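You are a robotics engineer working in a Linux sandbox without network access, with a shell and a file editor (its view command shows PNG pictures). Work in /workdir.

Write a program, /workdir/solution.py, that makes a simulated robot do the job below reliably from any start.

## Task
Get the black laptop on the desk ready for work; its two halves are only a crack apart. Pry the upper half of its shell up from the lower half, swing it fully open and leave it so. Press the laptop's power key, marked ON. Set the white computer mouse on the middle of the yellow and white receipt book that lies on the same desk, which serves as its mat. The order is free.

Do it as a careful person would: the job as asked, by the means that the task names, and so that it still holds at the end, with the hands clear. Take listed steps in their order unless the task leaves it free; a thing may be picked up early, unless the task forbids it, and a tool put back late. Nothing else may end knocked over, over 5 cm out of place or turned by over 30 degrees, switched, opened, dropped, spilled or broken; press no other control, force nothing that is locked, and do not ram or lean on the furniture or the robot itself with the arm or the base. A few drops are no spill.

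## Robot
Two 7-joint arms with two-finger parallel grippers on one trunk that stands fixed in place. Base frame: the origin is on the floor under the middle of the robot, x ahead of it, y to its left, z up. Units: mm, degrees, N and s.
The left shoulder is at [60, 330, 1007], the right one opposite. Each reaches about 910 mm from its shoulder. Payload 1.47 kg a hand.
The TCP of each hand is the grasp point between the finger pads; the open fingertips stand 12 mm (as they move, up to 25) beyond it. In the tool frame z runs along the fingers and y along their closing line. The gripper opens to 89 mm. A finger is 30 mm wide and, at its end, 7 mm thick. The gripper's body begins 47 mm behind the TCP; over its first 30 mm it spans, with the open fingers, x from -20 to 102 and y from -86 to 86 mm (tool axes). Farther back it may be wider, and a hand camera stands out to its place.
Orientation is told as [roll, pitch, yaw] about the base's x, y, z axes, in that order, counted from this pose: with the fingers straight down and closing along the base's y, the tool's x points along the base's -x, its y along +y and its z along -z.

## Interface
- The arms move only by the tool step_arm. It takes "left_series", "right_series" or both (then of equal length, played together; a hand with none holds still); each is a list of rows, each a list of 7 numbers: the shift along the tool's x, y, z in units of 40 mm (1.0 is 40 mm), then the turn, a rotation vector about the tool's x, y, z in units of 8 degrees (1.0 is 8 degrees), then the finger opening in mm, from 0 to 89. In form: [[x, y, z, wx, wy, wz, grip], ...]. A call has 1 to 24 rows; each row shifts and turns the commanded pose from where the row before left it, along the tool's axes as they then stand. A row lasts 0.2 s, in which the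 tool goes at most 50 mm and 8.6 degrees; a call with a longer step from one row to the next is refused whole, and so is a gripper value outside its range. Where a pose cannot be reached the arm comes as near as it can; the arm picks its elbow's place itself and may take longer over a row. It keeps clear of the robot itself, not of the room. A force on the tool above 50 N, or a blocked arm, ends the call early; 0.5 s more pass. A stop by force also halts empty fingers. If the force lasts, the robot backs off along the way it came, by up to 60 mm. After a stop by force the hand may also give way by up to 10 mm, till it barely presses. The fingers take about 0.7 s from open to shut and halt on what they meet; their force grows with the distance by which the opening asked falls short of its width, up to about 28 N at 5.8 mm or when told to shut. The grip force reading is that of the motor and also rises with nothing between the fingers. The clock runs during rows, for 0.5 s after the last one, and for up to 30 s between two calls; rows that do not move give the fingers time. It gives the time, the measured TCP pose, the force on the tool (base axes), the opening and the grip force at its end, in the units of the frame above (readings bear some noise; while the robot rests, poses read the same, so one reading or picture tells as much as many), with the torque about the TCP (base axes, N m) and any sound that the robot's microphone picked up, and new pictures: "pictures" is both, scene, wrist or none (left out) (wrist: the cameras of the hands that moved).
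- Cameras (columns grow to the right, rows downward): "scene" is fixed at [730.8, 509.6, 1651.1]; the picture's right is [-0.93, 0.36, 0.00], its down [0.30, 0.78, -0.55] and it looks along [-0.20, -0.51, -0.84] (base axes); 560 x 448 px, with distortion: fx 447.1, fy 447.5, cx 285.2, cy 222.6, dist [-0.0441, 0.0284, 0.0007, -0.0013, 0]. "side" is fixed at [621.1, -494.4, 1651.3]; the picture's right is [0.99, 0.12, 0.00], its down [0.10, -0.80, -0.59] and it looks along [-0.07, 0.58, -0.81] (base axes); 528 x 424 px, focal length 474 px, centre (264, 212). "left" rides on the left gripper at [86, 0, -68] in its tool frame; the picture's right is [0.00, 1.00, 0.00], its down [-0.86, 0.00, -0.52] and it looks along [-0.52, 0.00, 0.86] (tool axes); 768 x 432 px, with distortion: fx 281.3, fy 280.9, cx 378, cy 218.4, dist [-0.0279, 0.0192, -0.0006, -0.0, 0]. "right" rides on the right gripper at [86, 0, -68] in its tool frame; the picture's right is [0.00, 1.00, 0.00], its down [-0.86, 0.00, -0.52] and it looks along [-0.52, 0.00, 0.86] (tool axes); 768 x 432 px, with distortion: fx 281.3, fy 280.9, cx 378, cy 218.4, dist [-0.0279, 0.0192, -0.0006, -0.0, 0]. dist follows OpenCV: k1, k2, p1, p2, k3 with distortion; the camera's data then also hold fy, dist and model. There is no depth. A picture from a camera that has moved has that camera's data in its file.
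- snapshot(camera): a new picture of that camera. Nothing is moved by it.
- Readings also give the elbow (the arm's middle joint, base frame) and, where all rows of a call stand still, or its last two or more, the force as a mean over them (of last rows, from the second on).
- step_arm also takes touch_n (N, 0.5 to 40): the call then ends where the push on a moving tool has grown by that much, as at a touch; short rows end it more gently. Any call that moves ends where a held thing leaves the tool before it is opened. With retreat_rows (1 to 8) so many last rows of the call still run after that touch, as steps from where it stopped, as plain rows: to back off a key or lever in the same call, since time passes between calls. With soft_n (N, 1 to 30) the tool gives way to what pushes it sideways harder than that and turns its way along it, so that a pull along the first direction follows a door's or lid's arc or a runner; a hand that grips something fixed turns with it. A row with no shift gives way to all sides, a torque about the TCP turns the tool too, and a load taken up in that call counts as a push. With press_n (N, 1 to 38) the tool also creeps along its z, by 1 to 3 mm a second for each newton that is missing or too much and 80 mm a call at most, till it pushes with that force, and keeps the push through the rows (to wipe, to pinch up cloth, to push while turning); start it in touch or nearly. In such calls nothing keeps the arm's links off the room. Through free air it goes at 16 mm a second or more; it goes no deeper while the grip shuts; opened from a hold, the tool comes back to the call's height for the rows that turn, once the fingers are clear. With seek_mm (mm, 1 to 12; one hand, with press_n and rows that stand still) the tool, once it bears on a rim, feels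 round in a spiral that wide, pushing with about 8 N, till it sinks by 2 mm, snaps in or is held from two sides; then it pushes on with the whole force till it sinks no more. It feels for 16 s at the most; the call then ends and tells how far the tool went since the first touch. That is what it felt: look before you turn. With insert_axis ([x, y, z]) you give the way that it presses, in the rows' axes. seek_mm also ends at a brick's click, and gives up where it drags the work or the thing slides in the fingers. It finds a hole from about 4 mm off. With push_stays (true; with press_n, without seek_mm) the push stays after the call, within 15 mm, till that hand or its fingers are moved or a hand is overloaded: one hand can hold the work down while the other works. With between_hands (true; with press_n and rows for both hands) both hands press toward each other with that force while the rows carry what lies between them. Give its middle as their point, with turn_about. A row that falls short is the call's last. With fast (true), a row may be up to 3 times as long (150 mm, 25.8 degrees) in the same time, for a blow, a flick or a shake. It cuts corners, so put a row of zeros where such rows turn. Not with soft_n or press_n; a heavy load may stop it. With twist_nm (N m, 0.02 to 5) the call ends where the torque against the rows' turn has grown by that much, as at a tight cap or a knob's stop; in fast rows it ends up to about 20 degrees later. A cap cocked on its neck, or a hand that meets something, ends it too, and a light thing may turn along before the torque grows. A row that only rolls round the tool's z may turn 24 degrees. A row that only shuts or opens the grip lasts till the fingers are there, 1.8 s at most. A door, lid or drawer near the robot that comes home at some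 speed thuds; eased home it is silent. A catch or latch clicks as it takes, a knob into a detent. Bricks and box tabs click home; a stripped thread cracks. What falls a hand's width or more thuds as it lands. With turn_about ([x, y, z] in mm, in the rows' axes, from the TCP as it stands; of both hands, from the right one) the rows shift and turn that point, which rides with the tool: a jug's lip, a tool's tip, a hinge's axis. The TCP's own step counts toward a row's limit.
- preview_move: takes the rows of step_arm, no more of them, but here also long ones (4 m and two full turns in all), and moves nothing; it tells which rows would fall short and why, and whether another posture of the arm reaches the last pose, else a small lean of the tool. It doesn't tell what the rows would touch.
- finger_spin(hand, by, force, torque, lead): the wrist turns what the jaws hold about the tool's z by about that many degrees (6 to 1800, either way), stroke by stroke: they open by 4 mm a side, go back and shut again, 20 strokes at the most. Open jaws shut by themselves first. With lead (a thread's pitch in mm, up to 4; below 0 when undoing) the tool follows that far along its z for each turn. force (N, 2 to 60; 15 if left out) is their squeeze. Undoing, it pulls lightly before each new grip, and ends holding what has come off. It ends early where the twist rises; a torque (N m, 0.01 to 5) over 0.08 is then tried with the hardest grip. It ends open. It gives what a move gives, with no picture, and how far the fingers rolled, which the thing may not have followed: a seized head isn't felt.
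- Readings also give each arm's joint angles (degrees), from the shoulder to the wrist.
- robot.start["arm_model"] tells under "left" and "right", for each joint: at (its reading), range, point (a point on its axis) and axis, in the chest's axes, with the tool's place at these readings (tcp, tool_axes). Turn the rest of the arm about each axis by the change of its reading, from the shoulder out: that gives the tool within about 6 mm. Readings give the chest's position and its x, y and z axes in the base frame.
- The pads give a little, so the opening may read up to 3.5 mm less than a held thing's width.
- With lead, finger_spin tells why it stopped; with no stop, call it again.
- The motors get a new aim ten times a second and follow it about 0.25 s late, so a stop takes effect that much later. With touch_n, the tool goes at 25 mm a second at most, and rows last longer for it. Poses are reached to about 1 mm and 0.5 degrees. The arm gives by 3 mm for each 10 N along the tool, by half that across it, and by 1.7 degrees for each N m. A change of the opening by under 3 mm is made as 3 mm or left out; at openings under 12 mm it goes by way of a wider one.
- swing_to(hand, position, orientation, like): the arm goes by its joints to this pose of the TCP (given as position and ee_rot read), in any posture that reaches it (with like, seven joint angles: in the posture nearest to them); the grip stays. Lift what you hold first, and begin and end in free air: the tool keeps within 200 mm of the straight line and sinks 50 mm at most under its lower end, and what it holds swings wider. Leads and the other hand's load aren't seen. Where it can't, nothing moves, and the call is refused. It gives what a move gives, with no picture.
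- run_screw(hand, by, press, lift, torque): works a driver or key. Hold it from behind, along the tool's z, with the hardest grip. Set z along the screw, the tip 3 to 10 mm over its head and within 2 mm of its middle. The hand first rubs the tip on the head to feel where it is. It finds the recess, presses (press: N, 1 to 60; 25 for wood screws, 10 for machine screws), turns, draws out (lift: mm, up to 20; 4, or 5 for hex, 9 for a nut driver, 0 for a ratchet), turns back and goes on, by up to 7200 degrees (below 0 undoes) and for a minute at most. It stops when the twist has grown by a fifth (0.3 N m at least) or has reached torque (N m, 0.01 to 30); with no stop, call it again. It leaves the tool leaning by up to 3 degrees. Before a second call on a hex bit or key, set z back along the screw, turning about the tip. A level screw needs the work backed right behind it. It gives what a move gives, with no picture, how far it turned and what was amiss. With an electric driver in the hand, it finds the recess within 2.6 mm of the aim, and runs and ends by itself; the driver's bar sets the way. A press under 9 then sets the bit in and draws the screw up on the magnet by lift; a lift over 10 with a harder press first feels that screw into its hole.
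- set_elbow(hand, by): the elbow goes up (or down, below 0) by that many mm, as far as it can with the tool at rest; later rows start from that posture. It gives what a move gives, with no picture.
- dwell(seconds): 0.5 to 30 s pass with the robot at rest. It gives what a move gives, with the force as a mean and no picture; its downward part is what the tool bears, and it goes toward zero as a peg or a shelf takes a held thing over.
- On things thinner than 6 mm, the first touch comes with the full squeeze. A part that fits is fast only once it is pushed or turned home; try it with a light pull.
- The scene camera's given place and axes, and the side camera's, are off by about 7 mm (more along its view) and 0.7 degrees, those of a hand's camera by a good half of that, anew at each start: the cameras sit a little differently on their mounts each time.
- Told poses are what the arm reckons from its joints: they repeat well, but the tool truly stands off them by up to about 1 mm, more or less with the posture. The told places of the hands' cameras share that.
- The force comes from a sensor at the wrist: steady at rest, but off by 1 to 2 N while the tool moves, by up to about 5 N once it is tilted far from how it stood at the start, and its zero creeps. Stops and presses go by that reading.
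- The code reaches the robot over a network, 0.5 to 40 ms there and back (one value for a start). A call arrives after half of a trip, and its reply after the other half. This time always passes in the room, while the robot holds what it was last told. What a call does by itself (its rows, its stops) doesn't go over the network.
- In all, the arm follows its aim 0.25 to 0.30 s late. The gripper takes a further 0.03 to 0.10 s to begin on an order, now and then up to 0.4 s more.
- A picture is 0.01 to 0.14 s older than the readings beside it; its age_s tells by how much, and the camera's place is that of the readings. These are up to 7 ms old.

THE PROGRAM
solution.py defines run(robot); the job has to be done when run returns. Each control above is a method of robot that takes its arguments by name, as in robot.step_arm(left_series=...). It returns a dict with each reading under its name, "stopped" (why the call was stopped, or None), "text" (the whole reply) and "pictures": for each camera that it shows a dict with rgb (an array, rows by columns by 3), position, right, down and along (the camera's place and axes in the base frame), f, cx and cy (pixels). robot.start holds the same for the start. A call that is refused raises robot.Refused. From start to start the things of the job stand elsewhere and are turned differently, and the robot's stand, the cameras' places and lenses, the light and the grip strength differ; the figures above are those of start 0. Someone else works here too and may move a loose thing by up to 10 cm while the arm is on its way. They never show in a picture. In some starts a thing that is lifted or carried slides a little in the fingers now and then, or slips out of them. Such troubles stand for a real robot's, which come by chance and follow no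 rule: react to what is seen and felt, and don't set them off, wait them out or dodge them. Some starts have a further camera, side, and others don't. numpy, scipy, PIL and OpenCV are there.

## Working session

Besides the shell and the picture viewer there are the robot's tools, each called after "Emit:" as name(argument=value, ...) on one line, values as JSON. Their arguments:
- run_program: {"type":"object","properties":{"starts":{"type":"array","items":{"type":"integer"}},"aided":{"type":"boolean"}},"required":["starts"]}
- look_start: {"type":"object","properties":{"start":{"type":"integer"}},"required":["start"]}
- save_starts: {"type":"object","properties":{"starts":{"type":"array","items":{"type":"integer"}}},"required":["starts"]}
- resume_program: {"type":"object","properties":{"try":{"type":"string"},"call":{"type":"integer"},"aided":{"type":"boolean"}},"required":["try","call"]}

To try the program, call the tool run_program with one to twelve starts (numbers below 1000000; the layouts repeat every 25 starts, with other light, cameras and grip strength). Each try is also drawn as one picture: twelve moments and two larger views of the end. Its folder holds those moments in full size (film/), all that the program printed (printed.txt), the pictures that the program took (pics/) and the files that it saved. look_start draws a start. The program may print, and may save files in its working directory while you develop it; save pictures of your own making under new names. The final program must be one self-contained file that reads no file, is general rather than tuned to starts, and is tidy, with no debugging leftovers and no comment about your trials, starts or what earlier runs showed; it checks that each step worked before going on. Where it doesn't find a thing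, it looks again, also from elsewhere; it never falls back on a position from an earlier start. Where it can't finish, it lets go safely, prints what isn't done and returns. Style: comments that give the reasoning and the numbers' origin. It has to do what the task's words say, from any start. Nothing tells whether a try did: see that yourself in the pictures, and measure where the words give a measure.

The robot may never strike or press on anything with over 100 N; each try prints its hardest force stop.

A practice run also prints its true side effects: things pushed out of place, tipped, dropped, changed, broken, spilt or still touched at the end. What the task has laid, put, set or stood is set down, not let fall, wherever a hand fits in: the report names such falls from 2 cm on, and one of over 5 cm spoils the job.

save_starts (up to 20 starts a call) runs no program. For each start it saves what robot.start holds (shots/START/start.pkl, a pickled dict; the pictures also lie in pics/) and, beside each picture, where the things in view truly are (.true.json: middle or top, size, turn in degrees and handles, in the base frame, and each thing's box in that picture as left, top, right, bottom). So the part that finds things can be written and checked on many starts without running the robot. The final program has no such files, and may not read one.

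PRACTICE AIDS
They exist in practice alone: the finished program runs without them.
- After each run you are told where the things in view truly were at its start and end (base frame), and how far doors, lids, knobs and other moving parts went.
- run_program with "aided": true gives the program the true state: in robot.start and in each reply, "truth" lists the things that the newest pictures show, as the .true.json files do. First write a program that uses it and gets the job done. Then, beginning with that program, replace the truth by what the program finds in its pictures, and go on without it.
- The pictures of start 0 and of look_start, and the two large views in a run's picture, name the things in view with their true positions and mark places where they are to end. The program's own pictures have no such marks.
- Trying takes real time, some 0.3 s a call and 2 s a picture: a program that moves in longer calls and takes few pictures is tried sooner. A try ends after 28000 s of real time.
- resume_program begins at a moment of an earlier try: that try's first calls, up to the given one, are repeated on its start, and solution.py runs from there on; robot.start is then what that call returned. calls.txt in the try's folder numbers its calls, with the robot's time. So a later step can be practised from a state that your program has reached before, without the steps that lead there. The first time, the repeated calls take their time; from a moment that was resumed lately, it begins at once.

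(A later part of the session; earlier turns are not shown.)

```bash
cd /workdir && sed -n 330,640p dev/main.py
```

```text
def rough_books(views, desk):
    patches = [("yellow", 1, lambda p: (outside(p, BOOK) < 0) & (p[..., 0] > -45)),
               ("white", 0.5, lambda p: (outside(p, BOOK) < 0) & (p[..., 0] < -48)),
               ("cover", 1, lambda p: outside(p, BOOK) < 0),
               ("cover", -1, lambda p: abs(outside(p, BOOK) - 8) < 8)]
    return search(views, desk, BOOK[2], patches, np.arange(0, 360, 10), 3)


def rough_mice(views, desk):
    """A white oval in a ring of another colour. A full oval counts most, which rules out the book's label."""
    def radius(p):
        return np.linalg.norm(p[..., :2] / MOUSE[:2], axis=-1)

    patches = [("white", 2.5, lambda p: radius(p) < 0.9), ("white", -1, lambda p: abs(radius(p) - 1.4) < 0.25)]
    return search(views, desk, 14, patches, np.arange(-90, 90, 12), 20)


def find_book(views, guesses):
    """Bright edges beside the book can take a fit too, but then the cover does not fill it."""
    fits = []
    for guess in guesses:
        view = nearest(views, guess)
        pose, quality = fit(book_parts, guess, (10, 10, 0.1, 8), view, "cover", 5, 10)
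        filled, yellow = (colour_share(view, colour, pose, 78, 41, BOOK[2]) for colour in ("cover", "yellow"))
        if yellow > 0.03:  # little is seen of it past a mouse in the hand
            fits.append((pose, quality * filled ** 3))
    return best_of(fits, 0.45, "book")


def find_power_key(views, laptop):
    """Searches the laptop's deck for a key that stands alone and bears the letters ON."""
    drawing = np.zeros((300, 480), np.float32)  # 10 pixels a mm: a 15 x 13 mm key with 12 x 6 mm of text
    cv2.rectangle(drawing, (165, 85), (315, 215), 0.15, -1)
    cv2.ellipse(drawing, (208, 150), (21, 25), 0, 0, 360, 1, 10)
    cv2.polylines(drawing, [np.array([[250, 176], [250, 124], [288, 176], [288, 124]])], False, 1, 10)
    drawing = cv2.resize(drawing, None, fx=0.2, fy=0.2, interpolation=cv2.INTER_AREA)
    deck = placed(laptop, grid(np.arange(115, -110, -0.5), np.arange(165, -165, -0.5), KEY_TOP))
    i, j = np.array(drawing.shape) // 2
    fits = []
    for view in views:
        pixel_mm = np.linalg.norm(placed(laptop, 0.7 * HINGE) - view.origin) / view.focal[0]
        pixels = view.project(deck)
        match = cv2.matchTemplate(view.read("light", pixels), cv2.GaussianBlur(drawing, (0, 0), 2 * pixel_mm),
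                                  cv2.TM_CCOEFF_NORMED)
        match *= cv2.erode(view.read("clear", pixels), np.ones((16, 28)))[i:i + match.shape[0], j:j + match.shape[1]]
        row, column = np.unravel_index(np.argmax(match), match.shape)
        fits.append((deck[row + i, column + j], match[row, column]))
    return best_of(fits, 0.78, "ON key")  # a single letter correlates with the drawing to 0.7 at most


def shows_letters(views, laptop):
    """Whether bright strokes under 13 mm wide are seen where this pose puts the lid.

    The shell is plain, and a screen that is off only mirrors the room, blurred.
    """
    face = grid(np.arange(25 - LID[0], -25), np.arange(25 - LID[1] / 2, LID[1] / 2 - 25), 0.0)
    points = placed(laptop, face @ turn("y", laptop[4]).T + HINGE)
    strokes = [cv2.morphologyEx(view.read("light", view.project(points)), cv2.MORPH_TOPHAT, np.ones((13, 13)))
               for view in views]
    return max(np.sum(stroke > 0.2) for stroke in strokes) > 500  # square mm, a short word


# -------------------------------------------------------------------- moving

def aim(azimuth, tilt, roll):
    """Tool axes with the fingers tilted from straight down toward an azimuth.

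    At a roll of 180 the camera is on the upper side, at 90 on the left, at -90 on the right.
    """
    return turn("z", azimuth) @ turn("y", -tilt) @ FINGERS_DOWN @ turn("z", roll)


def shifted(pose, by):
    return pose[0] + by, pose[1]


def edge_at(point, axes, edge):
    """The pose that puts the upper (1) or lower (-1) edge of the shut fingertips at a point."""
    upward = axes[:, 1] * np.sign(axes[2, 1])
    return point - tip_reach(0) * axes[:, 2] - edge * TIP_THICK * upward, axes


def grasp_pose(seat, azimuth, tilt):
    """Fingers across the waist of a mouse that stands at seat, their lowest corner 3 mm above its underside."""
    sin, cos = np.sin(np.radians(tilt)), np.cos(np.radians(tilt))
    offset = [-7 * sin, 0, 3 + tip_reach(2 * MOUSE[1]) * cos + FINGER_HALF * sin]
    return seat[:3] + turn("z", azimuth) @ offset, aim(azimuth, tilt, 180)


def shoulder(hand):
    return np.array([60.0, 330.0 * SIDE[hand], 1007.0])


def bearing(hand, point):
    x, y, _ = point[:3] - shoulder(hand)
    return np.degrees(np.arctan2(y, x))


def reaches(hand, pose):
    """By the arm's model, the wrist lies 247 mm behind the TCP and 76 mm aside, up to 644 mm from the shoulder."""
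    arm = pose[0] - 247 * pose[1][:, 2] - shoulder(hand)
    along = arm @ pose[1][:, 2]
    return np.hypot(along, np.sqrt(arm @ arm - along ** 2) - 76) < 644 - 8


class Arms:
    """The robot's controls in terms of poses in the base frame."""

    def __init__(self, robot):
        self.robot = robot
        self.readings = dict(robot.start)
        self.grip = {hand: OPEN for hand in SIDE}
        self.mount = {}  # each hand camera's place and axes in the tool frame
        self.heard = ""

    def call(self, control, **arguments):
        try:
            reply = getattr(self.robot, control)(**arguments)
        except self.robot.Refused as refusal:
            raise Setback(f"{control} was refused: {refusal}") from None
        self.readings.update(reply)
        self.heard += str(reply.get("heard", ""))
        return reply

    def pose(self, hand):
        return (np.array(self.readings[hand + "_position"], float),
                turn("xyz", self.readings[hand + "_ee_rot"]) @ FINGERS_DOWN)

    def force(self, hand):
        return np.array(self.readings[hand + "_contact_force"], float)

    def opening(self, hand):
        return self.readings[hand + "_opening"]

    def is_at(self, hand, pose, mm):
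        position, axes = self.pose(hand)
        twist = np.degrees(Rotation.from_matrix(axes.T @ pose[1]).magnitude())
        return np.linalg.norm(position - pose[0]) < mm and twist < 4

    def still(self, hand, rows, **options):
        self.call("step_arm", **{hand + "_series": [[0.0] * 6 + [self.grip[hand]]] * rows}, **options)

    def set_grip(self, hand, opening):
        if opening != self.grip[hand]:
            self.grip[hand] = float(opening)
            self.still(hand, 1)

    def move(self, hand, *way, start=None, mm=25.0, **options):
        """Goes straight from pose to pose, mm a row at most, and tells whether it was stopped.

        Rows count from the commanded pose. Under load the arm stands off it, so it can be given as start.
        """
        position, axes = start or self.pose(hand)
        rows = []
        for goal, goal_axes in way:
            twist = Rotation.from_matrix(axes.T @ goal_axes).as_rotvec(degrees=True)
            count = int(max(np.linalg.norm(goal - position) / mm, np.linalg.norm(twist) / 6)) + 1
            for _ in range(count):
                shift = (goal - position) @ axes / count
                rows.append([*(shift / 40).tolist(), *(twist / count / 8).tolist(), self.grip[hand]])
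                axes = axes @ Rotation.from_rotvec(twist / count, degrees=True).as_matrix()
            position = goal
        return any(self.call("step_arm", **{hand + "_series": rows[first:first + 24]}, **options)["stopped"]
                   for first in range(0, len(rows), 24))

    def nudge(self, hand, by, **options):
        return self.move(hand, shifted(self.pose(hand), by), **options)

    def go(self, hand, *way, **options):
        """A move that has to arrive."""
        if self.move(hand, *way, **options) or not self.is_at(hand, way[-1], 4):
            raise Setback(f"the {hand} hand was held up on its way")

    def swing(self, hand, pose, like):
        """A move through free air that also settles the arm's posture."""
        if not self.is_at(hand, pose, 4):
            angles = Rotation.from_matrix(pose[1] @ FINGERS_DOWN).as_euler("xyz", degrees=True)
            self.call("swing_to", hand=hand, position=pose[0].tolist(), orientation=angles.tolist(),
                      like=[float(angle) for angle in like])
        if not self.is_at(hand, pose, 10):
            raise Setback(f"the {hand} arm could not swing to its place")

    def picture(self, camera):
        self.call("dwell", seconds=0.5)  # pictures lag, so the arm has to be at rest
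        picture = self.call("snapshot", camera=camera)["pictures"][camera]
        return picture, np.array(picture["position"]), np.array([picture[k] for k in ("right", "down", "along")])

    def look(self, hand):
        picture = self.picture(hand)[0]
        (position, tool), (origin, axes) = self.pose(hand), self.mount[hand]
        gripper = finger_parts(self.opening(hand)) + link_parts(self.opening(hand))
        view = View(picture, position + tool @ origin, axes @ tool.T)
        return view.without([part @ tool.T + position for part in gripper])

    def calibrate(self, hand):
        """A hand camera sits several mm off its told place. Its own dark fingers, seen against the wall, tell by how much."""
        self.set_grip(hand, OPEN)
        for height, tilt in ((1150.0, 70), (1230.0, 80)):
            self.swing(hand, (np.array([560, 250 * SIDE[hand], height]), aim(0, tilt, 0)), (15, 10, 0, 110, 0, -10, -165))
            picture, origin, axes = self.picture(hand)
            position, tool = self.pose(hand)
            origin, axes = self.mount[hand] = (origin - position) @ tool, axes @ tool

            def lean(error):
                return Rotation.from_rotvec(error[3:], degrees=True).as_matrix()

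            def fingers(error):
                return [(part - origin) @ lean(error).T + origin + error[:3] for part in finger_parts(self.opening(hand))]

            view = View(picture, origin, axes).without(link_parts(self.opening(hand)))
            error, quality = fit(fingers, np.zeros(6), (3, 3, 3, 0.3, 0.3, 0.3), [view], "dark", 1, 10)
            if quality > 0.6:
                self.mount[hand] = origin - error[:3] @ lean(error), axes @ lean(error)
                return


# ------------------------------------------------------------------- the job

# Places (x, distance aside, z, tilt) from which the hands survey the desk; after a setback the next is used.
LOOKOUTS = ((500, 190, 985, 56), (470, 290, 1020, 53), (530, 150, 1010, 52))
ON_MIDDLE = 10.0  # a tenth of the book's width
MOVED = 15.0  # more than two looks at a resting thing differ by


class Job:
    def __init__(self, robot):
        self.arms = Arms(robot)
        self.desk, self.desk_sigma = DESK, 5.0
        self.laptop = self.book = self.mouse = None
        self.lid_met_stop = self.key_pressed = self.laptop_is_on = self.mouse_is_set = False
        self.setbacks = 0
        self.busy = set()  # the hands that are down among the things

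    # ---- looking

    def to_lookout(self, hand):
        x, aside, z, tilt = LOOKOUTS[self.setbacks % len(LOOKOUTS)]
        pose = np.array([x, aside * SIDE[hand], z], float), aim(-8 * SIDE[hand], tilt, 180)
        self.arms.swing(hand, pose, (0, -15, 15, 155, -10, 0, 15))

    def survey(self):
        for hand in SIDE:
            self.to_lookout(hand)
            self.arms.set_grip(hand, OPEN)
        views = [self.arms.look(hand) for hand in SIDE]
        # An open laptop's lower half has the outline of a shut one; the letters on its keys give it away.
        fits = self.fit_laptop(views, rough_laptops(views, self.desk), 25)
        self.laptop = best_of([f for f in fits if f[0][4] > 60 or not shows_letters(views, f[0])], 0.45, "laptop")
        self.laptop_is_on = self.key_pressed and shows_letters(views, self.laptop)
        return views

    def fit_laptop(self, views, guesses, radius):
        return [fit(laptop_parts, guess, (20, 20, self.desk_sigma, 5, 15), views, "dark", 8, radius) for guess in guesses]

    def lies_on(self, point):
        """Whether a point is over the book or the laptop; both stand about 10 mm high."""
        return outside(local(self.book, point[:3]), BOOK) < 0, outside(local(self.laptop, point[:3]), LAPTOP) < 0

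    def find_mouse(self, views, guesses):
        fits = []
        for x, y, _, yaw in guesses:
            on_book, on_laptop = self.lies_on(np.array([x, y, 0]))
            guess = np.array([x, y, self.desk + max(on_book * BOOK[2], on_laptop * LAPTOP[2]), yaw])
            pose, quality = fit(mouse_parts, guess, (10, 10, 0.1, 15), nearest(views, guess), "white", 4, 10)
            if colour_share(views, "white", pose, 38, 15, 18) > 0.88:
                # On the book, a third of the outline is lost against the label and the cream band.
                fits.append((pose, quality / 0.7 if on_book else quality))
        return best_of(fits, 0.55, "mouse")

    # ---- the lid

    def holding_pose(self):
        """On the palm rest left of the touchpad, 16 mm in: the sloping fingers still fit under the lid."""
        point = placed(self.laptop, [16 - LAPTOP[0] / 2, 65, LAPTOP[2]])
        return edge_at(point, aim(self.laptop[3] - 20, 60, 90), -1)

    def prying_pose(self, angle):
        """Under the lid, 24 mm from its edge and 105 mm beside the holding hand, the least that clears it.

        The fingers start sloped to keep the hand off the desk, and flatten so the lid rides on their tips.
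        """
        point = placed(self.laptop, HINGE + turn("y", angle) @ [24 - LID[0], -40, 0])
        azimuth, tilt = np.interp(angle, (30, 70), (20, 8)), np.interp(angle, (5, 30), (68, 84))
        return edge_at(point, aim(self.laptop[3] + azimuth, tilt, -90), 1)

    def open_lid(self):
        """The hinge is stiffer than the laptop is heavy, so the left hand holds the lower half down."""
        arms = self.arms
        for hand, pose in (("right", self.prying_pose(5)), ("left", self.holding_pose())):
            arms.set_grip(hand, 0)
            arms.swing(hand, shifted(pose, [-90, 25 * SIDE[hand], 110]), (34, 22, 0, 148, 17, -50, 86))
            self.busy.add(hand)
            arms.go(hand, shifted(pose, [-70, 20 * SIDE[hand], 60]))
        # From here the edges run across the pictures, so a shift to the side has to be tried for.
        before = self.laptop
        guesses = [np.append(placed(before, [0, y, 0]), before[3:]) for y in range(-100, 101, 25)]
        self.laptop = best_of(self.fit_laptop([arms.look(hand) for hand in SIDE], guesses, 14), 0.45, "laptop")
        if apart(self.laptop, before) > MOVED:
            raise Setback("the laptop has been moved")
        front = turn("z", self.laptop[3]) @ [-45, 0, 0]
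        self.hold_down(front)
        self.swing_lid(front)

    def hold_down(self, front):
        arms, hold = self.arms, self.holding_pose()
        arms.go("left", shifted(hold, front + 5 * UP))
        arms.go("left", shifted(hold, 5 * UP), mm=5, touch_n=6)
        if not arms.move("left", shifted(hold, -10 * UP), mm=1.5, touch_n=4):
            raise Setback("the laptop's lower half was not felt")
```

```bash
cd /workdir && sed -n 640,1000p dev/main.py; cat dev/log.py; cat dev/sum.py
```

```text
            raise Setback("the laptop's lower half was not felt")
        self.laptop[2] += arms.pose("left")[0][2] - hold[0][2]
        self.desk, self.desk_sigma = self.laptop[2], 0.05
        # Sloping fingers that are pressed straight down spring forward and would shove the laptop away.
        way = turn("z", self.laptop[3] - 20) @ [-0.45, 0, -1]
        arms.still("left", 8, press_n=30, push_stays=True, insert_axis=(way / np.linalg.norm(way) @ hold[1]).tolist())
        if arms.force("left")[2] < 18:
            raise Setback("the laptop's lower half is not held down")

    def swing_lid(self, front):
        arms = self.arms
        angle = np.clip(self.laptop[4] - 5, 5, 78)  # at 5 degrees the fingers are midway in the crack
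        arms.go("right", shifted(self.prying_pose(5), front), shifted(self.prying_pose(angle), front))
        arms.go("right", self.prying_pose(angle), mm=5, touch_n=8)

        def push_to(goal):
            way = map(self.prying_pose, np.linspace(angle, goal, int((goal - angle) / 2) + 2)[1:])
            if arms.move("right", *way, start=self.prying_pose(angle)):
                raise Setback("the lid did not give")
            return goal, -arms.force("right") @ turn("z", self.laptop[3]) @ turn("y", goal) @ UP

        angle, friction = push_to(88)
        # The hinge takes a steady push up to its stop, a little past upright; there the push rises.
        # Each step is 2.5 mm, which adds some 4 N at the stop.
        while angle < 108:
            angle, push = push_to(angle + 0.8)
            if push > friction + 3 and push > 8:
                if friction > 3 or angle > 93:
                    self.lid_met_stop = True
                    return
                friction = push  # the fingers have only now met the lid
        raise Setback("the lid's stop was not felt")

    # ---- the power key

    def press_key(self, views):
        """With the fingertips' lower edge, the hand leaning 40 degrees away from the screen."""
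        arms = self.arms
        key = find_power_key(views, self.laptop)
        hand = "left" if local(self.laptop, key)[1] > 0 else "right"
        axes = aim(self.laptop[3], 40, 90 * SIDE[hand])
        arms.set_grip(hand, 0)
        arms.swing(hand, shifted(edge_at(key, axes, -1), [-190, 0, 150]), (15, 10, 0, 130, 0, 0, 90))
        self.busy.add(hand)
        arms.go(hand, shifted(edge_at(key, axes, -1), [-70, 0, 70]))
        arms.go(hand, shifted(edge_at(key, axes, -1), [-35, 0, 45]), touch_n=6)
        on_key = edge_at(find_power_key([arms.look(hand)], self.laptop), axes, -1)
        if apart(on_key[0], edge_at(key, axes, -1)[0]) > MOVED:
            raise Setback("the ON key is not where it was")
        arms.go(hand, shifted(on_key, [-3, 0, 12]), mm=5, touch_n=6)
        # A second press might switch the laptop off again, so one stroke is made harder until the key clicks.
        arms.heard = ""
        arms.move(hand, shifted(on_key, 3 * UP), mm=3, touch_n=6)
        for push in (8, 16, 28):
            if "click" not in arms.heard:
                arms.nudge(hand, -0.7 * push * UP - 4 * UP, mm=1, touch_n=push)
        self.key_pressed = True
        arms.nudge(hand, 15 * UP, mm=5)

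    # ---- the mouse

    def choose_grasp(self):
        """Returns hand, azimuth, tilt and whether that grasp also reaches the book.

        Tilting the hand along the mouse adds up to 140 mm of reach, but only in line with the arm.
        """
        top, mouse = self.book[:3] + BOOK[2] * UP, self.mouse
        options = [(hand, azimuth, tilt, reaches(hand, grasp_pose(top, bearing(hand, top), tilt)))
                   for tilt in (0, 25, 45) for hand in SIDE for azimuth in (wrap(mouse[3]), wrap(mouse[3] + 180))
                   if abs(wrap(azimuth - bearing(hand, mouse))) <= (20 if tilt else 90)
                   and reaches(hand, grasp_pose(mouse, azimuth, tilt))]
        if not options:
            raise Setback("the mouse is out of reach")
        return max(options, key=lambda option: option[3])

    def relay_spot(self, views, giver):
        """The bare place on the giving hand's side of the laptop that is nearest to the other arm."""
        points = AREA + self.desk * UP
        own = (shown(views, "white", points, 0) > 0.3) & (apart(points, self.mouse) < 70)
        bare = cv2.morphologyEx(np.uint8((shown(views, "wood", points, 0) > 0.4) | own), cv2.MORPH_CLOSE, np.ones((3, 3)))
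        room = cv2.distanceTransform(bare, cv2.DIST_L2, 5) * CELL
        beside = local(self.laptop, points)[..., 1] * SIDE[giver] - LAPTOP[1] / 2
        # 48 mm takes the mouse; the other hand's open fingers need 54 mm from the laptop.
        fits = (room >= 48) & (beside >= 54) & (outside(local(self.book, points), BOOK) >= 54)
        if not fits.any():
            raise Setback("there is no bare place to pass the mouse on")
        # The desk's front face is of wood too and passes for 15 mm more of its top, so spare room counts.
        # At the greatest tilt an arm reaches about 850 mm from its shoulder.
        distance = apart(points, shoulder(OTHER[giver]))
        cost = distance - 3 * np.minimum(room, 64) + 10 * np.maximum(distance - 835, 0)
        return points[fits][np.argmin(cost[fits])]

    def pick_mouse(self, hand, azimuth, tilt):
        """Returns the place of the mouse's underside in the tool frame."""
        arms, other, opening = self.arms, OTHER[hand], 2 * MOUSE[1] + 12
        arms.swing(other, (np.array([450.0, 430 * SIDE[other], 1000]), aim(0, 40, 180)), (0, -40, -15, 160, 0, 20, -20))
        grasp = grasp_pose(self.mouse, azimuth, tilt)
        arms.swing(hand, shifted(grasp, [-40, 0, 80] - 80 * grasp[1][:, 2]),
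                   (-SIDE[hand] * bearing(hand, self.mouse), 30, 0, 110, 0, 20, 0))
        self.busy.add(hand)
        arms.set_grip(hand, opening)
        for distance in (75, 32):  # at the nearer look, the fingertips are just above the mouse's back
            arms.go(hand, shifted(grasp, 12 * UP - distance * grasp[1][:, 2]), mm=15)
            before, self.mouse = self.mouse, self.find_mouse([arms.look(hand)], [self.mouse])
            if apart(self.mouse, before) > MOVED:
                raise Setback("the mouse has been moved")
            azimuth += wrap(self.mouse[3] - azimuth, 180)
            grasp = grasp_pose(self.mouse, azimuth, tilt)

        def clearance(aside):
            """Beside the laptop, a finger has to pass midway between its edge and the mouse."""
            tips = np.vstack(finger_parts(opening)[::2]) @ grasp[1].T + grasp[0] + aside * grasp[1][:, 1]
            to_laptop = np.inf if self.lies_on(self.mouse)[1] else outside(local(self.laptop, tips), LAPTOP).min()
            return min(to_laptop, 6 - abs(aside))

        entry = shifted(grasp, max(np.linspace(-4, 4, 17), key=clearance) * grasp[1][:, 1])
        arms.go(hand, shifted(entry, 27 * UP), mm=5, touch_n=4)
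        if arms.move(hand, entry, mm=3, touch_n=4):
            # A finger that stands on an edge comes off it when the jaws close up to the mouse.
            arms.nudge(hand, 3 * UP)
            arms.set_grip(hand, 2 * MOUSE[1] + 4)
            arms.go(hand, grasp, mm=2, touch_n=4)
        arms.set_grip(hand, 2 * MOUSE[1] - 8)
        if not self.holds_mouse(hand):
            raise Setback("the fingers did not close on the mouse")
        position, axes = arms.pose(hand)
        return (grasp_pose(self.mouse, azimuth, tilt)[0] - self.mouse[:3]) @ -axes

    def holds_mouse(self, hand):
        return self.arms.grip[hand] < 2 * MOUSE[1] - 6 < self.arms.opening(hand)

    def carry(self, hand, held, point, azimuth, tilt):
        """Brings the mouse's underside to a point, and returns a view from there and where it sits in the hand."""
        arms, axes = self.arms, aim(azimuth, tilt, 180)
        pose = point - axes @ held, axes
        for lift in (0, 8, 16):  # a mouse that has slid down in the fingers may bump an edge
            if not self.holds_mouse(hand) or not arms.move(hand, shifted(pose, lift * UP), mm=5, touch_n=5):
                break
            arms.nudge(hand, 8 * UP, mm=4)
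        view = arms.look(hand)
        if not self.holds_mouse(hand):
            raise Setback("the mouse slipped out of the fingers")
        if not arms.is_at(hand, shifted(pose, lift * UP), 6):
            raise Setback("the mouse was held up on its way")
        position, axes = arms.pose(hand)
        seen, quality = fit(mouse_parts, [*(position + axes @ held), azimuth], (8, 8, 2, 3), [view], "white", 3, 12)
        if quality > 0.6:  # otherwise the book's label hides its ends, and the last reading stands
            held = (seen[:3] - position) @ axes
        self.mouse = np.append(position + axes @ held, azimuth)
        return view, held

    def move_mouse(self, views):
        """Takes the mouse to the book or, where one arm cannot reach both, to a place where the other takes over."""
        hand, azimuth, tilt, to_book = self.choose_grasp()
        goal = self.book[:3] + BOOK[2] * UP if to_book else self.relay_spot(views, hand)
        # Any way past the laptop leads along its palm rest, so that the mouse cannot fall on a key.
        edge = LAPTOP[1] / 2 + 35
        ends = np.clip([local(self.laptop, point[:3])[1] for point in (self.mouse, goal)], -edge, edge)
        lane = [placed(self.laptop, [PALM_REST, y, LAPTOP[2]]) for y in np.linspace(*ends, 3) if np.ptp(ends) > 0]
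        height = max(point[2] for point in [self.mouse, goal, *lane]) + 14  # low, as it may slip out

        def heading(point):
            """In line with the arm that puts it on the book."""
            if to_book:
                return bearing(hand, point)
            wanted = azimuth + wrap(bearing(OTHER[hand], point) - azimuth, 180)
            return np.clip(wanted, *bearing(hand, point) + np.array([-1, 1]) * (20 if tilt else 150))

        held = self.pick_mouse(hand, azimuth, tilt)
        self.arms.nudge(hand, (height - self.mouse[2]) * UP, mm=4)
        for point in lane:
            _, held = self.carry(hand, held, np.append(point[:2], height), heading(point), tilt)
        for _ in range(4):
            view, held = self.carry(hand, held, np.append(goal[:2], height), heading(goal), tilt)
            if to_book:
                around = [view.without(mouse_parts(self.mouse))]
                seen = find_book(around, [self.book] + rough_books(around, self.desk))
                if apart(seen, self.book) > MOVED:  # half hidden, it is seen less exactly than in the survey
                    self.book, goal = seen, seen[:3] + BOOK[2] * UP
            if apart(self.mouse, goal) < 3:
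                break

    def set_down(self, hand):
        """Lowers the mouse until it is felt to stand. A jolt can pass for a touch, so it feels twice."""
        for _ in range(2):
            position = self.arms.pose(hand)[0]
            self.arms.nudge(hand, (self.desk + 15 - position[2]) * UP, mm=2, touch_n=3)

    # ---- the whole

    def withdraw(self):
        """Sets down what is held, takes off any push and backs out along the fingers."""
        arms = self.arms
        for hand in sorted(self.busy, key=SIDE.get):  # the prying hand before the holding one
            if self.holds_mouse(hand):
                self.set_down(hand)
            if arms.grip[hand] > 0:
                arms.set_grip(hand, 2 * MOUSE[1] + 14)
            force = arms.force(hand)
            if np.linalg.norm(force) > 6:
                arms.nudge(hand, force, mm=4)  # the arm gives by a little under 1 mm a newton
            arms.nudge(hand, -70 * arms.pose(hand)[1][:, 2], mm=12)
            (x, y, z), axes = arms.pose(hand)
            arms.move(hand, (np.array([min(x, 600), y, max(z, self.desk + 160)]), axes))
            self.busy.remove(hand)
            self.to_lookout(hand)

    def lid_is_open(self):
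        return self.lid_met_stop and self.laptop[4] > 88

    def check_mouse(self, views):
        self.mouse_is_set = False
        self.book = find_book(views, rough_books(views, self.desk))
        guesses = rough_mice(views, self.desk) + ([] if self.mouse is None else [self.mouse])
        self.mouse = self.find_mouse(views, guesses)
        self.mouse_is_set = apart(self.mouse, self.book) < ON_MIDDLE

    def work(self):
        """One round after another; a step is given up when its tries are spent."""
        tries = {"lid": 4, "key": 3, "mouse": 9}
        for _ in range(sum(tries.values()) + 4):
            step = None
            try:
                for hand in SIDE:
                    if hand not in self.arms.mount:
                        self.arms.calibrate(hand)
                self.withdraw()
                views = self.survey()
                if not self.lid_is_open():
                    step, act = "lid", self.open_lid
                elif not self.laptop_is_on and tries["key"]:
                    step, act = "key", lambda: self.press_key(views)
                else:
                    self.check_mouse(views)
                    step, act = "mouse", lambda: self.move_mouse(views)
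                if not tries[step] or (step == "mouse" and self.mouse_is_set):
                    return
                tries[step] -= 1
                act()
            except Setback as setback:
                print(f"Looking again: {setback}.")
                self.setbacks += 1

    def undone(self):
        checks = {"the laptop is not fully open": self.lid_is_open(),
                  "the laptop is not switched on": self.laptop_is_on,
                  "the mouse is not on the middle of the book": self.mouse_is_set}
        return [text for text, done in checks.items() if not done]


def run(robot):
    job = Job(robot)
    job.work()
    try:
        job.withdraw()
    except Setback as setback:
        print(f"The hands may not be clear: {setback}.")
    undone = job.undone()
    print("Not done: " + "; ".join(undone) + "." if undone else "The laptop is open and on, and the mouse is on the book.")

import pickle
np.set_printoptions(precision=1,suppress=True,linewidth=200)
TR={}; CNT=[0]; LOG=open('log.txt','w',buffering=1)
def log(*a): print(*a,file=LOG)
def _note(r):
    for t in r.get('truth') or []: TR[t['name']]=t
def _true():
    o={}
    if 'laptop lid' in TR:
        t=TR['laptop lid']; ax=np.array(t['axis']); piv=np.array(t['pivot']); h=np.array(t['handles'][0])
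        yaw=np.degrees(np.arctan2(-ax[0],ax[1]))
        if t['now']<60: yaw=np.degrees(np.arctan2(piv[1]-h[1],piv[0]-h[0]))
        c=piv-turn('z',yaw)@HINGE; o['laptop']=np.array([c[0],c[1],c[2],yaw,t['now']])
    if 'wireless mouse' in TR: m=TR['wireless mouse']; o['mouse']=np.array([*m['centre'][:2],m['centre'][2]-10,m['yaw']-90])
    if 'receipt book' in TR: m=TR['receipt book']; o['book']=np.array([*m['centre'][:2],m['centre'][2]-5,m['yaw']+90])
    if 'laptop power key' in TR: o['ON key']=np.array(TR['laptop power key']['centre'])
    return o
_call=Arms.call
def call(self,control,**a):
    if not TR: _note(self.robot.start)
    r=_call(self,control,**a); _note(r)
    h=a.get('hand') or ('left' if 'left_series' in a else 'right' if 'right_series' in a else None)
    if h: log('      ',r['clock'],control[:5],h[0],{k:v for k,v in a.items() if k in('touch_n','press_n')} or '',np.array(r[h+'_position']),'F',np.array(r[h+'_contact_force']),'op',r[h+'_opening'],'q',np.array(r[h+'_joint angles']).round().astype(int),(r['stopped'] or '')[:110].replace('the force on the tool changed by as much as was asked; the commanded pose','TOUCH'),r.get('heard') or '')
    return r
Arms.call=call
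_look=Arms.look
def look(self,hand):
    v=_look(self,hand); p,R=self.pose(hand)
    pickle.dump(dict(pic=self.readings['pictures'][hand],origin=v.origin,axes=v.axes,tool=(p,R),opening=self.opening(hand),hand=hand,true=_true(),mount=self.mount),open('v%02d.pkl'%CNT[0],'wb')); CNT[0]+=1
    return v
Arms.look=look
_best=best_of
def best_of(fits,least,name):
    fits=sorted(fits,key=lambda f:-f[1]); t=_true().get(name)
    log('v%02d'%(CNT[0]-1),name,fits[0][0] if fits else None,'err' if t is not None else '',fits[0][0]-t if t is not None and fits else '','q',[round(float(f[1]),2) for f in fits[:5]])
    return _best(fits,least,name)
_fit=fit
def fit(shape,guess,sigma,views,colour,spacing,radius):
    r=_fit(shape,guess,sigma,views,colour,spacing,radius)
    if spacing==3: t=_true().get('mouse'); log('v%02d'%(CNT[0]-1),'held',r[0]-guess,'err',r[0]-t if t is not None else '',round(r[1],2))
    if spacing==1: log('calib',r[0],round(r[1],2))
    return r
_init=Setback.__init__
Setback.__init__=lambda s,t:(log('SETBACK',t),_init(s,t))[1]

def screen_stats(views, laptop):
    screen = grid(np.arange(25 - LID[0], -25), np.arange(25 - LID[1] / 2, LID[1] / 2 - 25), 0.0)
    points = placed(laptop, screen @ turn("y", laptop[4]).T + HINGE)
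    st=[cv2.morphologyEx(view.read("light", view.project(points)), cv2.MORPH_TOPHAT, np.ones((13, 13))) for view in views]
    return [[int((m>t).sum()) for t in (.2,.35,.5,.7)] for m in st]
_lit=shows_letters
def shows_letters(views,laptop):
    r=_lit(views,laptop); log('  letters',int(laptop[4]),r,[s[0] for s in screen_stats(views,laptop)]); return r
import sys,glob,re,numpy as np
for d in sorted(glob.glob(f'/workdir/runs/{sys.argv[1]}_*'),key=lambda s:int(s.split('start')[1])):
    L=open(d+'/log.txt').read().split('\n'); out={}
    for l in L:
        m=re.match(r'v(\d+) (laptop|book|mouse|ON key) (.*) q \[(.*)\]',l)
        if m:
            q=m.group(4).split(', '); e=re.search(r'err \[(.*?)\]',l)
            out.setdefault(m.group(2),[]).append((q[0].replace("0.",".",1) if q[0][:1]=="0" else q[0] or '-')+(('/%.0f'%np.hypot(*np.array(e.group(1).split()[:2],float))) if e else ''))
        elif l.startswith('calib'): out.setdefault('cal',[]).append(l.split()[-1])
        elif 'SETBACK' in l: out.setdefault('SB',[]).append(l[8:]+';')
        elif 'thud' in l or 'left the tool' in l or 'blocked' in l or 'above 50' in l: out.setdefault('!',[]).append(l.split()[0]+' '+l[l.rindex(']')+1:][:70])
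    print('==',d.split('/')[-1]); [print('  ',k,' '.join(v)) for k,v in out.items()]
```

```bash
cd /workdir && cat dev/main.py dev/log.py > solution.py && ls runs | tail -5
```

```text
015_start16
015_start17
015_start18
015_start19
015_start20
```

Emit:
run_program(starts=[22,23,24], aided=true)

```text
start 22: the program ran to its end; ended at 209 s after 143 calls; force stops 0; side effects: none; picture: runs/016_start22/film.png
truly, at the start (base frame, mm): laptop lid middle [718.0, -14.0, 784.0], turned to 10.0 degrees (shut 0.0, open 95.0); wireless mouse middle [701.0, -323.0, 760.0], turned -143.0 degrees; receipt book middle [710.0, 235.0, 755.0], turned 0.0 degrees
truly, at the end (base frame, mm): laptop lid middle [834.0, -6.0, 866.0], turned to 95.0 degrees (shut 0.0, open 95.0); laptop power key middle [809.0, -127.0, 760.0], slid to -0.0 (shut 0.0, open 2.0); wireless mouse middle [711.0, 233.0, 770.0], turned -107.0 degrees; receipt book middle [710.0, 235.0, 755.0], turned 0.0 degrees; left mouse button middle [682.0, 229.0, 784.0], slid to -0.0 (shut 0.0, open 2.0); printer power key middle [761.0, 396.0, 864.0], slid to -0.0 (shut 0.0, open 2.0); keyboard z key middle [563.0, -520.0, 764.0], slid to -0.0 (shut 0.0, open 2.0); keyboard a key middle [584.0, -512.0, 764.0], slid to -0.0 (shut 0.0, open 2.0); keyboard q key middle [606.0, -507.0, 764.0], slid to -0.0 (shut 0.0, open 2.0); keyboard one key middle [627.0, -500.0, 764.0], slid to -0.0 (shut 0.0, open 2.0); printer copy key middle [787.0, 396.0, 864.0], slid to -0.0 (shut 0.0, open 2.0); keyboard x key middle [563.0, -540.0, 764.0], slid to -0.0 (shut 0.0, open 2.0); keyboard s key middle [584.0, -532.0, 764.0], slid to -0.0 (shut 0.0, open 2.0); keyboard w key middle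 [606.0, -527.0, 764.0], slid to -0.0 (shut 0.0, open 2.0); keyboard two key middle [627.0, -520.0, 764.0], slid to -0.0 (shut 0.0, open 2.0); keyboard esc key middle [648.0, -508.0, 764.0], slid to -0.0 (shut 0.0, open 2.0)
truly, parts that move: laptop lid turns from 0 (shut) to 95 (open) degrees: 10 at the start, 9.8 to 95 on the way, 95 at the end; left mouse button slides from 0 (shut) to 2 (open) mm: -0 at the start, -0 to -0 on the way, -0 at the end; computer power key slides from 0 (shut) to 2 (open) mm: -0 at the start, -0 to -0 on the way, -0 at the end; computer screen turns from -6 (shut) to 8 (open) degrees: -0 at the start, -0 to -0 on the way, -0 at the end; printer power key slides from 0 (shut) to 2 (open) mm: -0 at the start, -0 to -0 on the way, -0 at the end; printer copy key slides from 0 (shut) to 2 (open) mm: -0 at the start, -0 to -0 on the way, -0 at the end; printer test page key slides from 0 (shut) to 2 (open) mm: -0 at the start, -0 to -0 on the way, -0 at the end; printer head cleaning key slides from 0 (shut) to 2 (open) mm: -0 at the start, -0 to -0 on the way, -0 at the end
Looking again: the mouse slipped out of the fingers.
The laptop is open and on, and the mouse is on the book.

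start 23: the program ran to its end; ended at 214 s after 138 calls; force stops 0; side effects: none; picture: runs/016_start23/film.png
truly, at the start (base frame, mm): laptop lid middle [718.0, 36.0, 784.0], turned to 10.0 degrees (shut 0.0, open 95.0); wireless mouse middle [645.0, -284.0, 760.0], turned 85.0 degrees; receipt book middle [710.0, 285.0, 755.0], turned 0.0 degrees
truly, at the end (base frame, mm): laptop lid middle [827.0, 40.0, 866.0], turned to 95.0 degrees (shut 0.0, open 95.0); laptop power key middle [799.0, -81.0, 760.0], slid to -0.0 (shut 0.0, open 2.0); wireless mouse middle [709.0, 285.0, 770.0], turned 85.0 degrees; receipt book middle [710.0, 285.0, 755.0], turned 0.0 degrees; laptop z key middle [722.0, 125.0, 760.0], slid to -0.0 (shut 0.0, open 2.0); laptop x key middle [722.0, 105.0, 760.0], slid to -0.0 (shut 0.0, open 2.0); left mouse button middle [737.0, 295.0, 784.0], slid to -0.0 (shut 0.0, open 2.0); laptop space key middle [685.0, 36.0, 760.0], slid to -0.0 (shut 0.0, open 2.0); laptop c key middle [723.0, 84.0, 760.0], slid to -0.0 (shut 0.0, open 2.0); laptop a key middle [742.0, 132.0, 760.0], slid to -0.0 (shut 0.0, open 2.0); laptop s key middle [743.0, 111.0, 760.0], slid to -0.0 (shut 0.0, open 2.0); laptop v key middle [723.0, 64.0, 760.0], slid to -0.0 (shut 0.0, open 2.0); laptop d key middle [743.0, 91.0, 760.0], slid to -0.0 (shut 0.0, open 2.0); laptop q key middle [762.0, 138.0, 760.0], slid to -0.0 (shut 0.0, open 2.0); laptop b key middle [723.0, 43.0, 760.0], slid to -0.0 (shut 0.0, open 2.0); laptop middle [718.0, 37.0, 757.0], turned -89.0 degrees
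truly, parts that move: laptop lid turns from 0 (shut) to 95 (open) degrees: 10 at the start, 9.8 to 95 on the way, 95 at the end; left mouse button slides from 0 (shut) to 2 (open) mm: -0 at the start, -0 to -0 on the way, -0 at the end; keyboard one key slides from 0 (shut) to 2 (open) mm: -0 at the start, -0 to -0 on the way, -0 at the end; keyboard q key slides from 0 (shut) to 2 (open) mm: -0 at the start, -0 to -0 on the way, -0 at the end; keyboard a key slides from 0 (shut) to 2 (open) mm: -0 at the start, -0 to -0 on the way, -0 at the end; keyboard z key slides from 0 (shut) to 2 (open) mm: -0 at the start, -0 to -0 on the way, -0 at the end; computer power key slides from 0 (shut) to 2 (open) mm: -0 at the start, -0 to -0 on the way, -0 at the end; keyboard esc key slides from 0 (shut) to 2 (open) mm: -0 at the start, -0 to -0 on the way, -0 at the end
The laptop is open and on, and the mouse is on the book.

start 24: the program ran to its end; ended at 234 s after 163 calls; force stops 0; side effects: none; picture: runs/016_start24/film.png
truly, at the start (base frame, mm): laptop lid middle [668.0, 36.0, 784.0], turned to 10.0 degrees (shut 0.0, open 95.0); wireless mouse middle [585.0, -205.0, 760.0], turned 140.0 degrees; receipt book middle [674.0, 288.0, 755.0], turned -102.0 degrees; left mouse button middle [593.0, -177.0, 774.0], slid to -0.0 (shut 0.0, open 2.0)
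truly, at the end (base frame, mm): laptop lid middle [780.0, 39.0, 866.0], turned to 95.0 degrees (shut 0.0, open 95.0); laptop power key middle [752.0, -82.0, 760.0], slid to -0.0 (shut 0.0, open 2.0); wireless mouse middle [672.0, 288.0, 770.0], turned -95.0 degrees; receipt book middle [674.0, 288.0, 755.0], turned -102.0 degrees; left mouse button middle [645.0, 278.0, 785.0], slid to -0.0 (shut 0.0, open 2.0); keyboard a key middle [534.0, -462.0, 764.0], slid to -0.0 (shut 0.0, open 2.0); keyboard z key middle [513.0, -470.0, 764.0], slid to -0.0 (shut 0.0, open 2.0); keyboard q key middle [556.0, -457.0, 764.0], slid to -0.0 (shut 0.0, open 2.0); keyboard one key middle [577.0, -450.0, 764.0], slid to -0.0 (shut 0.0, open 2.0); keyboard s key middle [534.0, -482.0, 764.0], slid to -0.0 (shut 0.0, open 2.0); printer power key middle [711.0, 446.0, 864.0], slid to -0.0 (shut 0.0, open 2.0); keyboard x key middle [513.0, -490.0, 764.0], slid to -0.0 (shut 0.0, open 2.0); keyboard w key middle [556.0, -477.0, 764.0], slid to -0.0 (shut 0.0, open 2.0); keyboard two key middle [577.0, -470.0, 764.0], slid to -0.0 (shut 0.0, open 2.0); keyboard esc key middle [598.0, -458.0, 764.0], slid to -0.0 (shut 0.0, open 2.0); keyboard d key middle [534.0, -502.0, 764.0], slid to -0.0 (shut 0.0, open 2.0)
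truly, parts that move: laptop lid turns from 0 (shut) to 95 (open) degrees: 10 at the start, 9.8 to 95 on the way, 95 at the end; left mouse button slides from 0 (shut) to 2 (open) mm: -0 at the start, -0 to -0 on the way, -0 at the end; computer power key slides from 0 (shut) to 2 (open) mm: -0 at the start, -0 to -0 on the way, -0 at the end; keyboard one key slides from 0 (shut) to 2 (open) mm: -0 at the start, -0 to -0 on the way, -0 at the end; computer screen turns from -6 (shut) to 8 (open) degrees: -0 at the start, -0 to -0 on the way, -0 at the end; keyboard q key slides from 0 (shut) to 2 (open) mm: -0 at the start, -0 to -0 on the way, -0 at the end; keyboard esc key slides from 0 (shut) to 2 (open) mm: -0 at the start, -0 to -0 on the way, -0 at the end; keyboard a key slides from 0 (shut) to 2 (open) mm: -0 at the start, -0 to -0 on the way, -0 at the end
Looking again: the mouse slipped out of the fingers.
The laptop is open and on, and the mouse is on the book.
```

```bash
cd /workdir && python dev/sum.py 016; grep -n -B12 -A6 "slipped" runs/016_start22/log.txt | cut -c1-230; echo; grep -n -B12 -A6 "slipped" runs/016_start24/log.txt | cut -c1-230
```

```text
== 016_start22
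   cal 0.97 0.96
   laptop .94/1 .87/2 .73/1 .77/1 .76/1 .78/2
   ON key .94/1 .92/0
   book 1.0/2 .94/1 1.0/0 .96/0 .87/2
   mouse 1.0/1 .82/1 .9/0 1.0/1 .98/2 .79/1 .99/1
   ! 130.2  stopped in row 15 (right hand): the held thing left the tool; the com
   SB the mouse slipped out of the fingers;
== 016_start23
   cal 0.99 0.95
   laptop .94/1 .88/2 .68/1 .68/1 .69/1 .68/1
   ON key .95/1 .93/1
   book 1.0/2 1.0/2 .81/1 .9/1
   mouse .95/2 .88/1 .82/1 .94/2 .89/1 .89/0 .9/3
== 016_start24
   cal 0.97 0.92
   laptop .91/2 .75/1 .51/2 .53/2 .55/2 .54/2 .55/2
   ON key .96/1 .94/1
   book 1.0/3 1.0/3 1.0/4 .97/2 .98/4
   mouse .86/1 .97/1 .81/1 .86/1 .97/2 .95/1 .71/3 .97/2 .95/1 .92/3
   ! 160.7  stopped in row 7 (left hand): the held thing left the tool; the comma
   SB the mouse slipped out of the fingers;
72-       114.3 swing r  [ 660.6 -321.8  933.6] F [-0.3  0.3 -0.1] op 88.8 q [ 12  28 -15  86   7  67  47]  
73-       115.3 step_ r  [ 660.6 -321.9  933.6] F [-0.3  0.3 -0.1] op 68.0 q [ 12  28 -14  86   7  67  47]  
74-       117.0 step_ r  [ 701.  -321.3  862. ] F [-0.1 -0.1 -0.4] op 68.0 q [ 10  40 -13  79  10  62  46]  
75-v09 mouse [ 699.8 -323.1  750.2  -51.5] err [ -1.2  -0.1   0.2 181.5] q [0.82]
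76-       119.3 step_ r  [ 700.6 -322.8  818.2] F [ 0.2  0.1 -0.1] op 68.0 q [ 10  43 -13  81  10  57  47]  
77-v10 mouse [ 700.8 -322.8  750.2  -52.9] err [ -0.2   0.2   0.2 180.1] q [0.9]
78-       121.7 step_ r {'touch_n': 4} [ 700.4 -323.   800.9] F [-0.2 -0.2 -0.1] op 68.0 q [ 10  44 -13  82  11  55  47]  
79-       124.1 step_ r {'touch_n': 4} [ 699.8 -323.1  774.5] F [-0.1 -0.7 -0.1] op 68.0 q [ 10  47 -12  82  11  53  47]  
80-       125.5 step_ r  [ 699.7 -323.1  774.5] F [-0.1 -0.4  0.1] op 55.6 q [ 10  47 -12  82  11  53  47]  
81-       126.9 step_ r  [ 700.  -323.2  788. ] F [-0.3 -0.2 -1.2] op 55.6 q [ 10  46 -12  81  11  54  47]  
82-       130.2 step_ r {'touch_n': 5} [ 663.9 -265.6  789.5] F [ 0.5 -0.6  1.9] op 48.4 q [ 15  39 -11  93   9  49  48] stopped in row 15 (right hand): the held thing left the tool; the commanded pose is now the measured one 
83-       131.3 step_ r  [ 664.  -265.3  797.8] F [-0.3 -0.1 -0.3] op 47.6 q [ 15  38 -11  93   9  50  48]  
84:SETBACK the mouse slipped out of the fingers
85-       133.4 step_ r  [ 664.  -265.2  797.7] F [-0.2 -0.1 -0.4] op 70.4 q [ 15  38 -11  93   9  50  48]  
86-       135.1 step_ r  [ 663.8 -265.3  867.7] F [-0.2 -0.2 -0.5] op 70.4 q [ 16  32 -12  90   8  59  49]  
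87-       136.5 step_ r  [ 598.6 -265.8  909.8] F [ 0.   0.  -0.4] op 70.4 q [ 19  17 -13 105   5  58  51]  
88-       138.5 swing r  [ 469.6 -289.8 1020.3] F [ 1.7 -0.2 -1.2] op 70.4 q [ 10 -39  -6 169  -5  -3   0]  
89-       139.4 step_ r  [ 469.7 -289.8 1020.3] F [ 1.8 -0.3 -1. ] op 88.4 q [ 10 -39  -6 169  -5  -3   0]  
90-       140.7 swing l  [ 469.8  289.4 1019.8] F [0.2 0.2 0.5] op 88.8 q [  9 -39  -3 169   6  -2  -8]  

93-v13 mouse [ 595.6 -179.7  749.1  -45.2] err [ -0.4  -0.7  -0.9 178.8] q [0.86, 0.85, 0.83, 0.83, 0.69]
94-       145.9 swing r  [ 449.7 -430.2  999.6] F [-0.1 -0.3  0.5] op 88.9 q [  0 -39 -18 161   2  18 -21]  
95-       147.9 swing l  [ 530.  -153.7  929.8] F [0.4 0.4 0.3] op 88.6 q [45 26  1 98 -1 31  2]  
96-       148.9 step_ l  [ 529.8 -153.8  929.7] F [0.4 0.  0.2] op 67.7 q [45 26  1 98 -1 31  2]  
97-       150.8 step_ l  [ 571.3 -155.   857.2] F [0.4 0.2 0.3] op 67.7 q [42 37  2 93  0 25 -2]  
98-v14 mouse [ 594.9 -177.8  749.1  -43.1] err [ -1.1   1.2  -0.9 180.9] q [0.97]
99-       152.9 step_ l  [ 582.7 -166.6  818.7] F [ 0.5 -0.1  0.2] op 67.7 q [43 44  1 88 -1 23  1]  
100-v15 mouse [ 594.9 -178.3  749.1  -42.9] err [ -1.1   0.7  -0.9 181.1] q [0.95]
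101-       155.5 step_ l {'touch_n': 4} [ 592.8 -176.4  804.3] F [0.4 0.  0.3] op 67.7 q [43 48  0 83 -1 24  1]  
102-       158.1 step_ l {'touch_n': 4} [ 592.7 -176.   777.6] F [0.3 0.1 0.5] op 67.7 q [44 51  0 83 -1 21  2]  
103-       159.0 step_ l  [ 592.7 -176.   777.6] F [ 0.2 -0.1  0.4] op 55.1 q [44 51  0 83 -1 21  2]  
104-       160.7 step_ l  [ 592.7 -176.2  801.4] F [0.3 0.1 0.4] op 48.2 q [44 48  0 83 -1 24  2] stopped in row 7 (left hand): the held thing left the tool; the commanded pose is now the measured one 
105:SETBACK the mouse slipped out of the fingers
106-       162.7 step_ l  [ 592.7 -176.3  801.4] F [0.5 0.1 0.6] op 70.6 q [44 48  0 83 -1 24  2]  
107-       164.4 step_ l  [ 570.  -156.4  864.5] F [ 0.5 -0.3 -0.1] op 70.6 q [44 37  0 92 -2 26  2]  
108-       165.4 step_ l  [ 570.1 -156.6  909.6] F [0.6 0.3 0.4] op 70.6 q [44 33  0 90 -2 32  2]  
109-       167.8 swing l  [ 470.3  290.5 1019.7] F [ 0.5 -0.5  0.4] op 70.6 q [ 10 -39  -6 169  -3  -3  -2]  
110-       168.9 swing r  [ 469.9 -290.2 1020.2] F [-0.1 -0.6  0.3] op 88.9 q [  9 -39  -2 169   6  -2  -8]  
111-       170.0 step_ l  [ 470.   289.5 1019.9] F [ 0.2 -0.3  0.5] op 88.9 q [ 10 -39  -6 169  -3  -3  -2]  
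```

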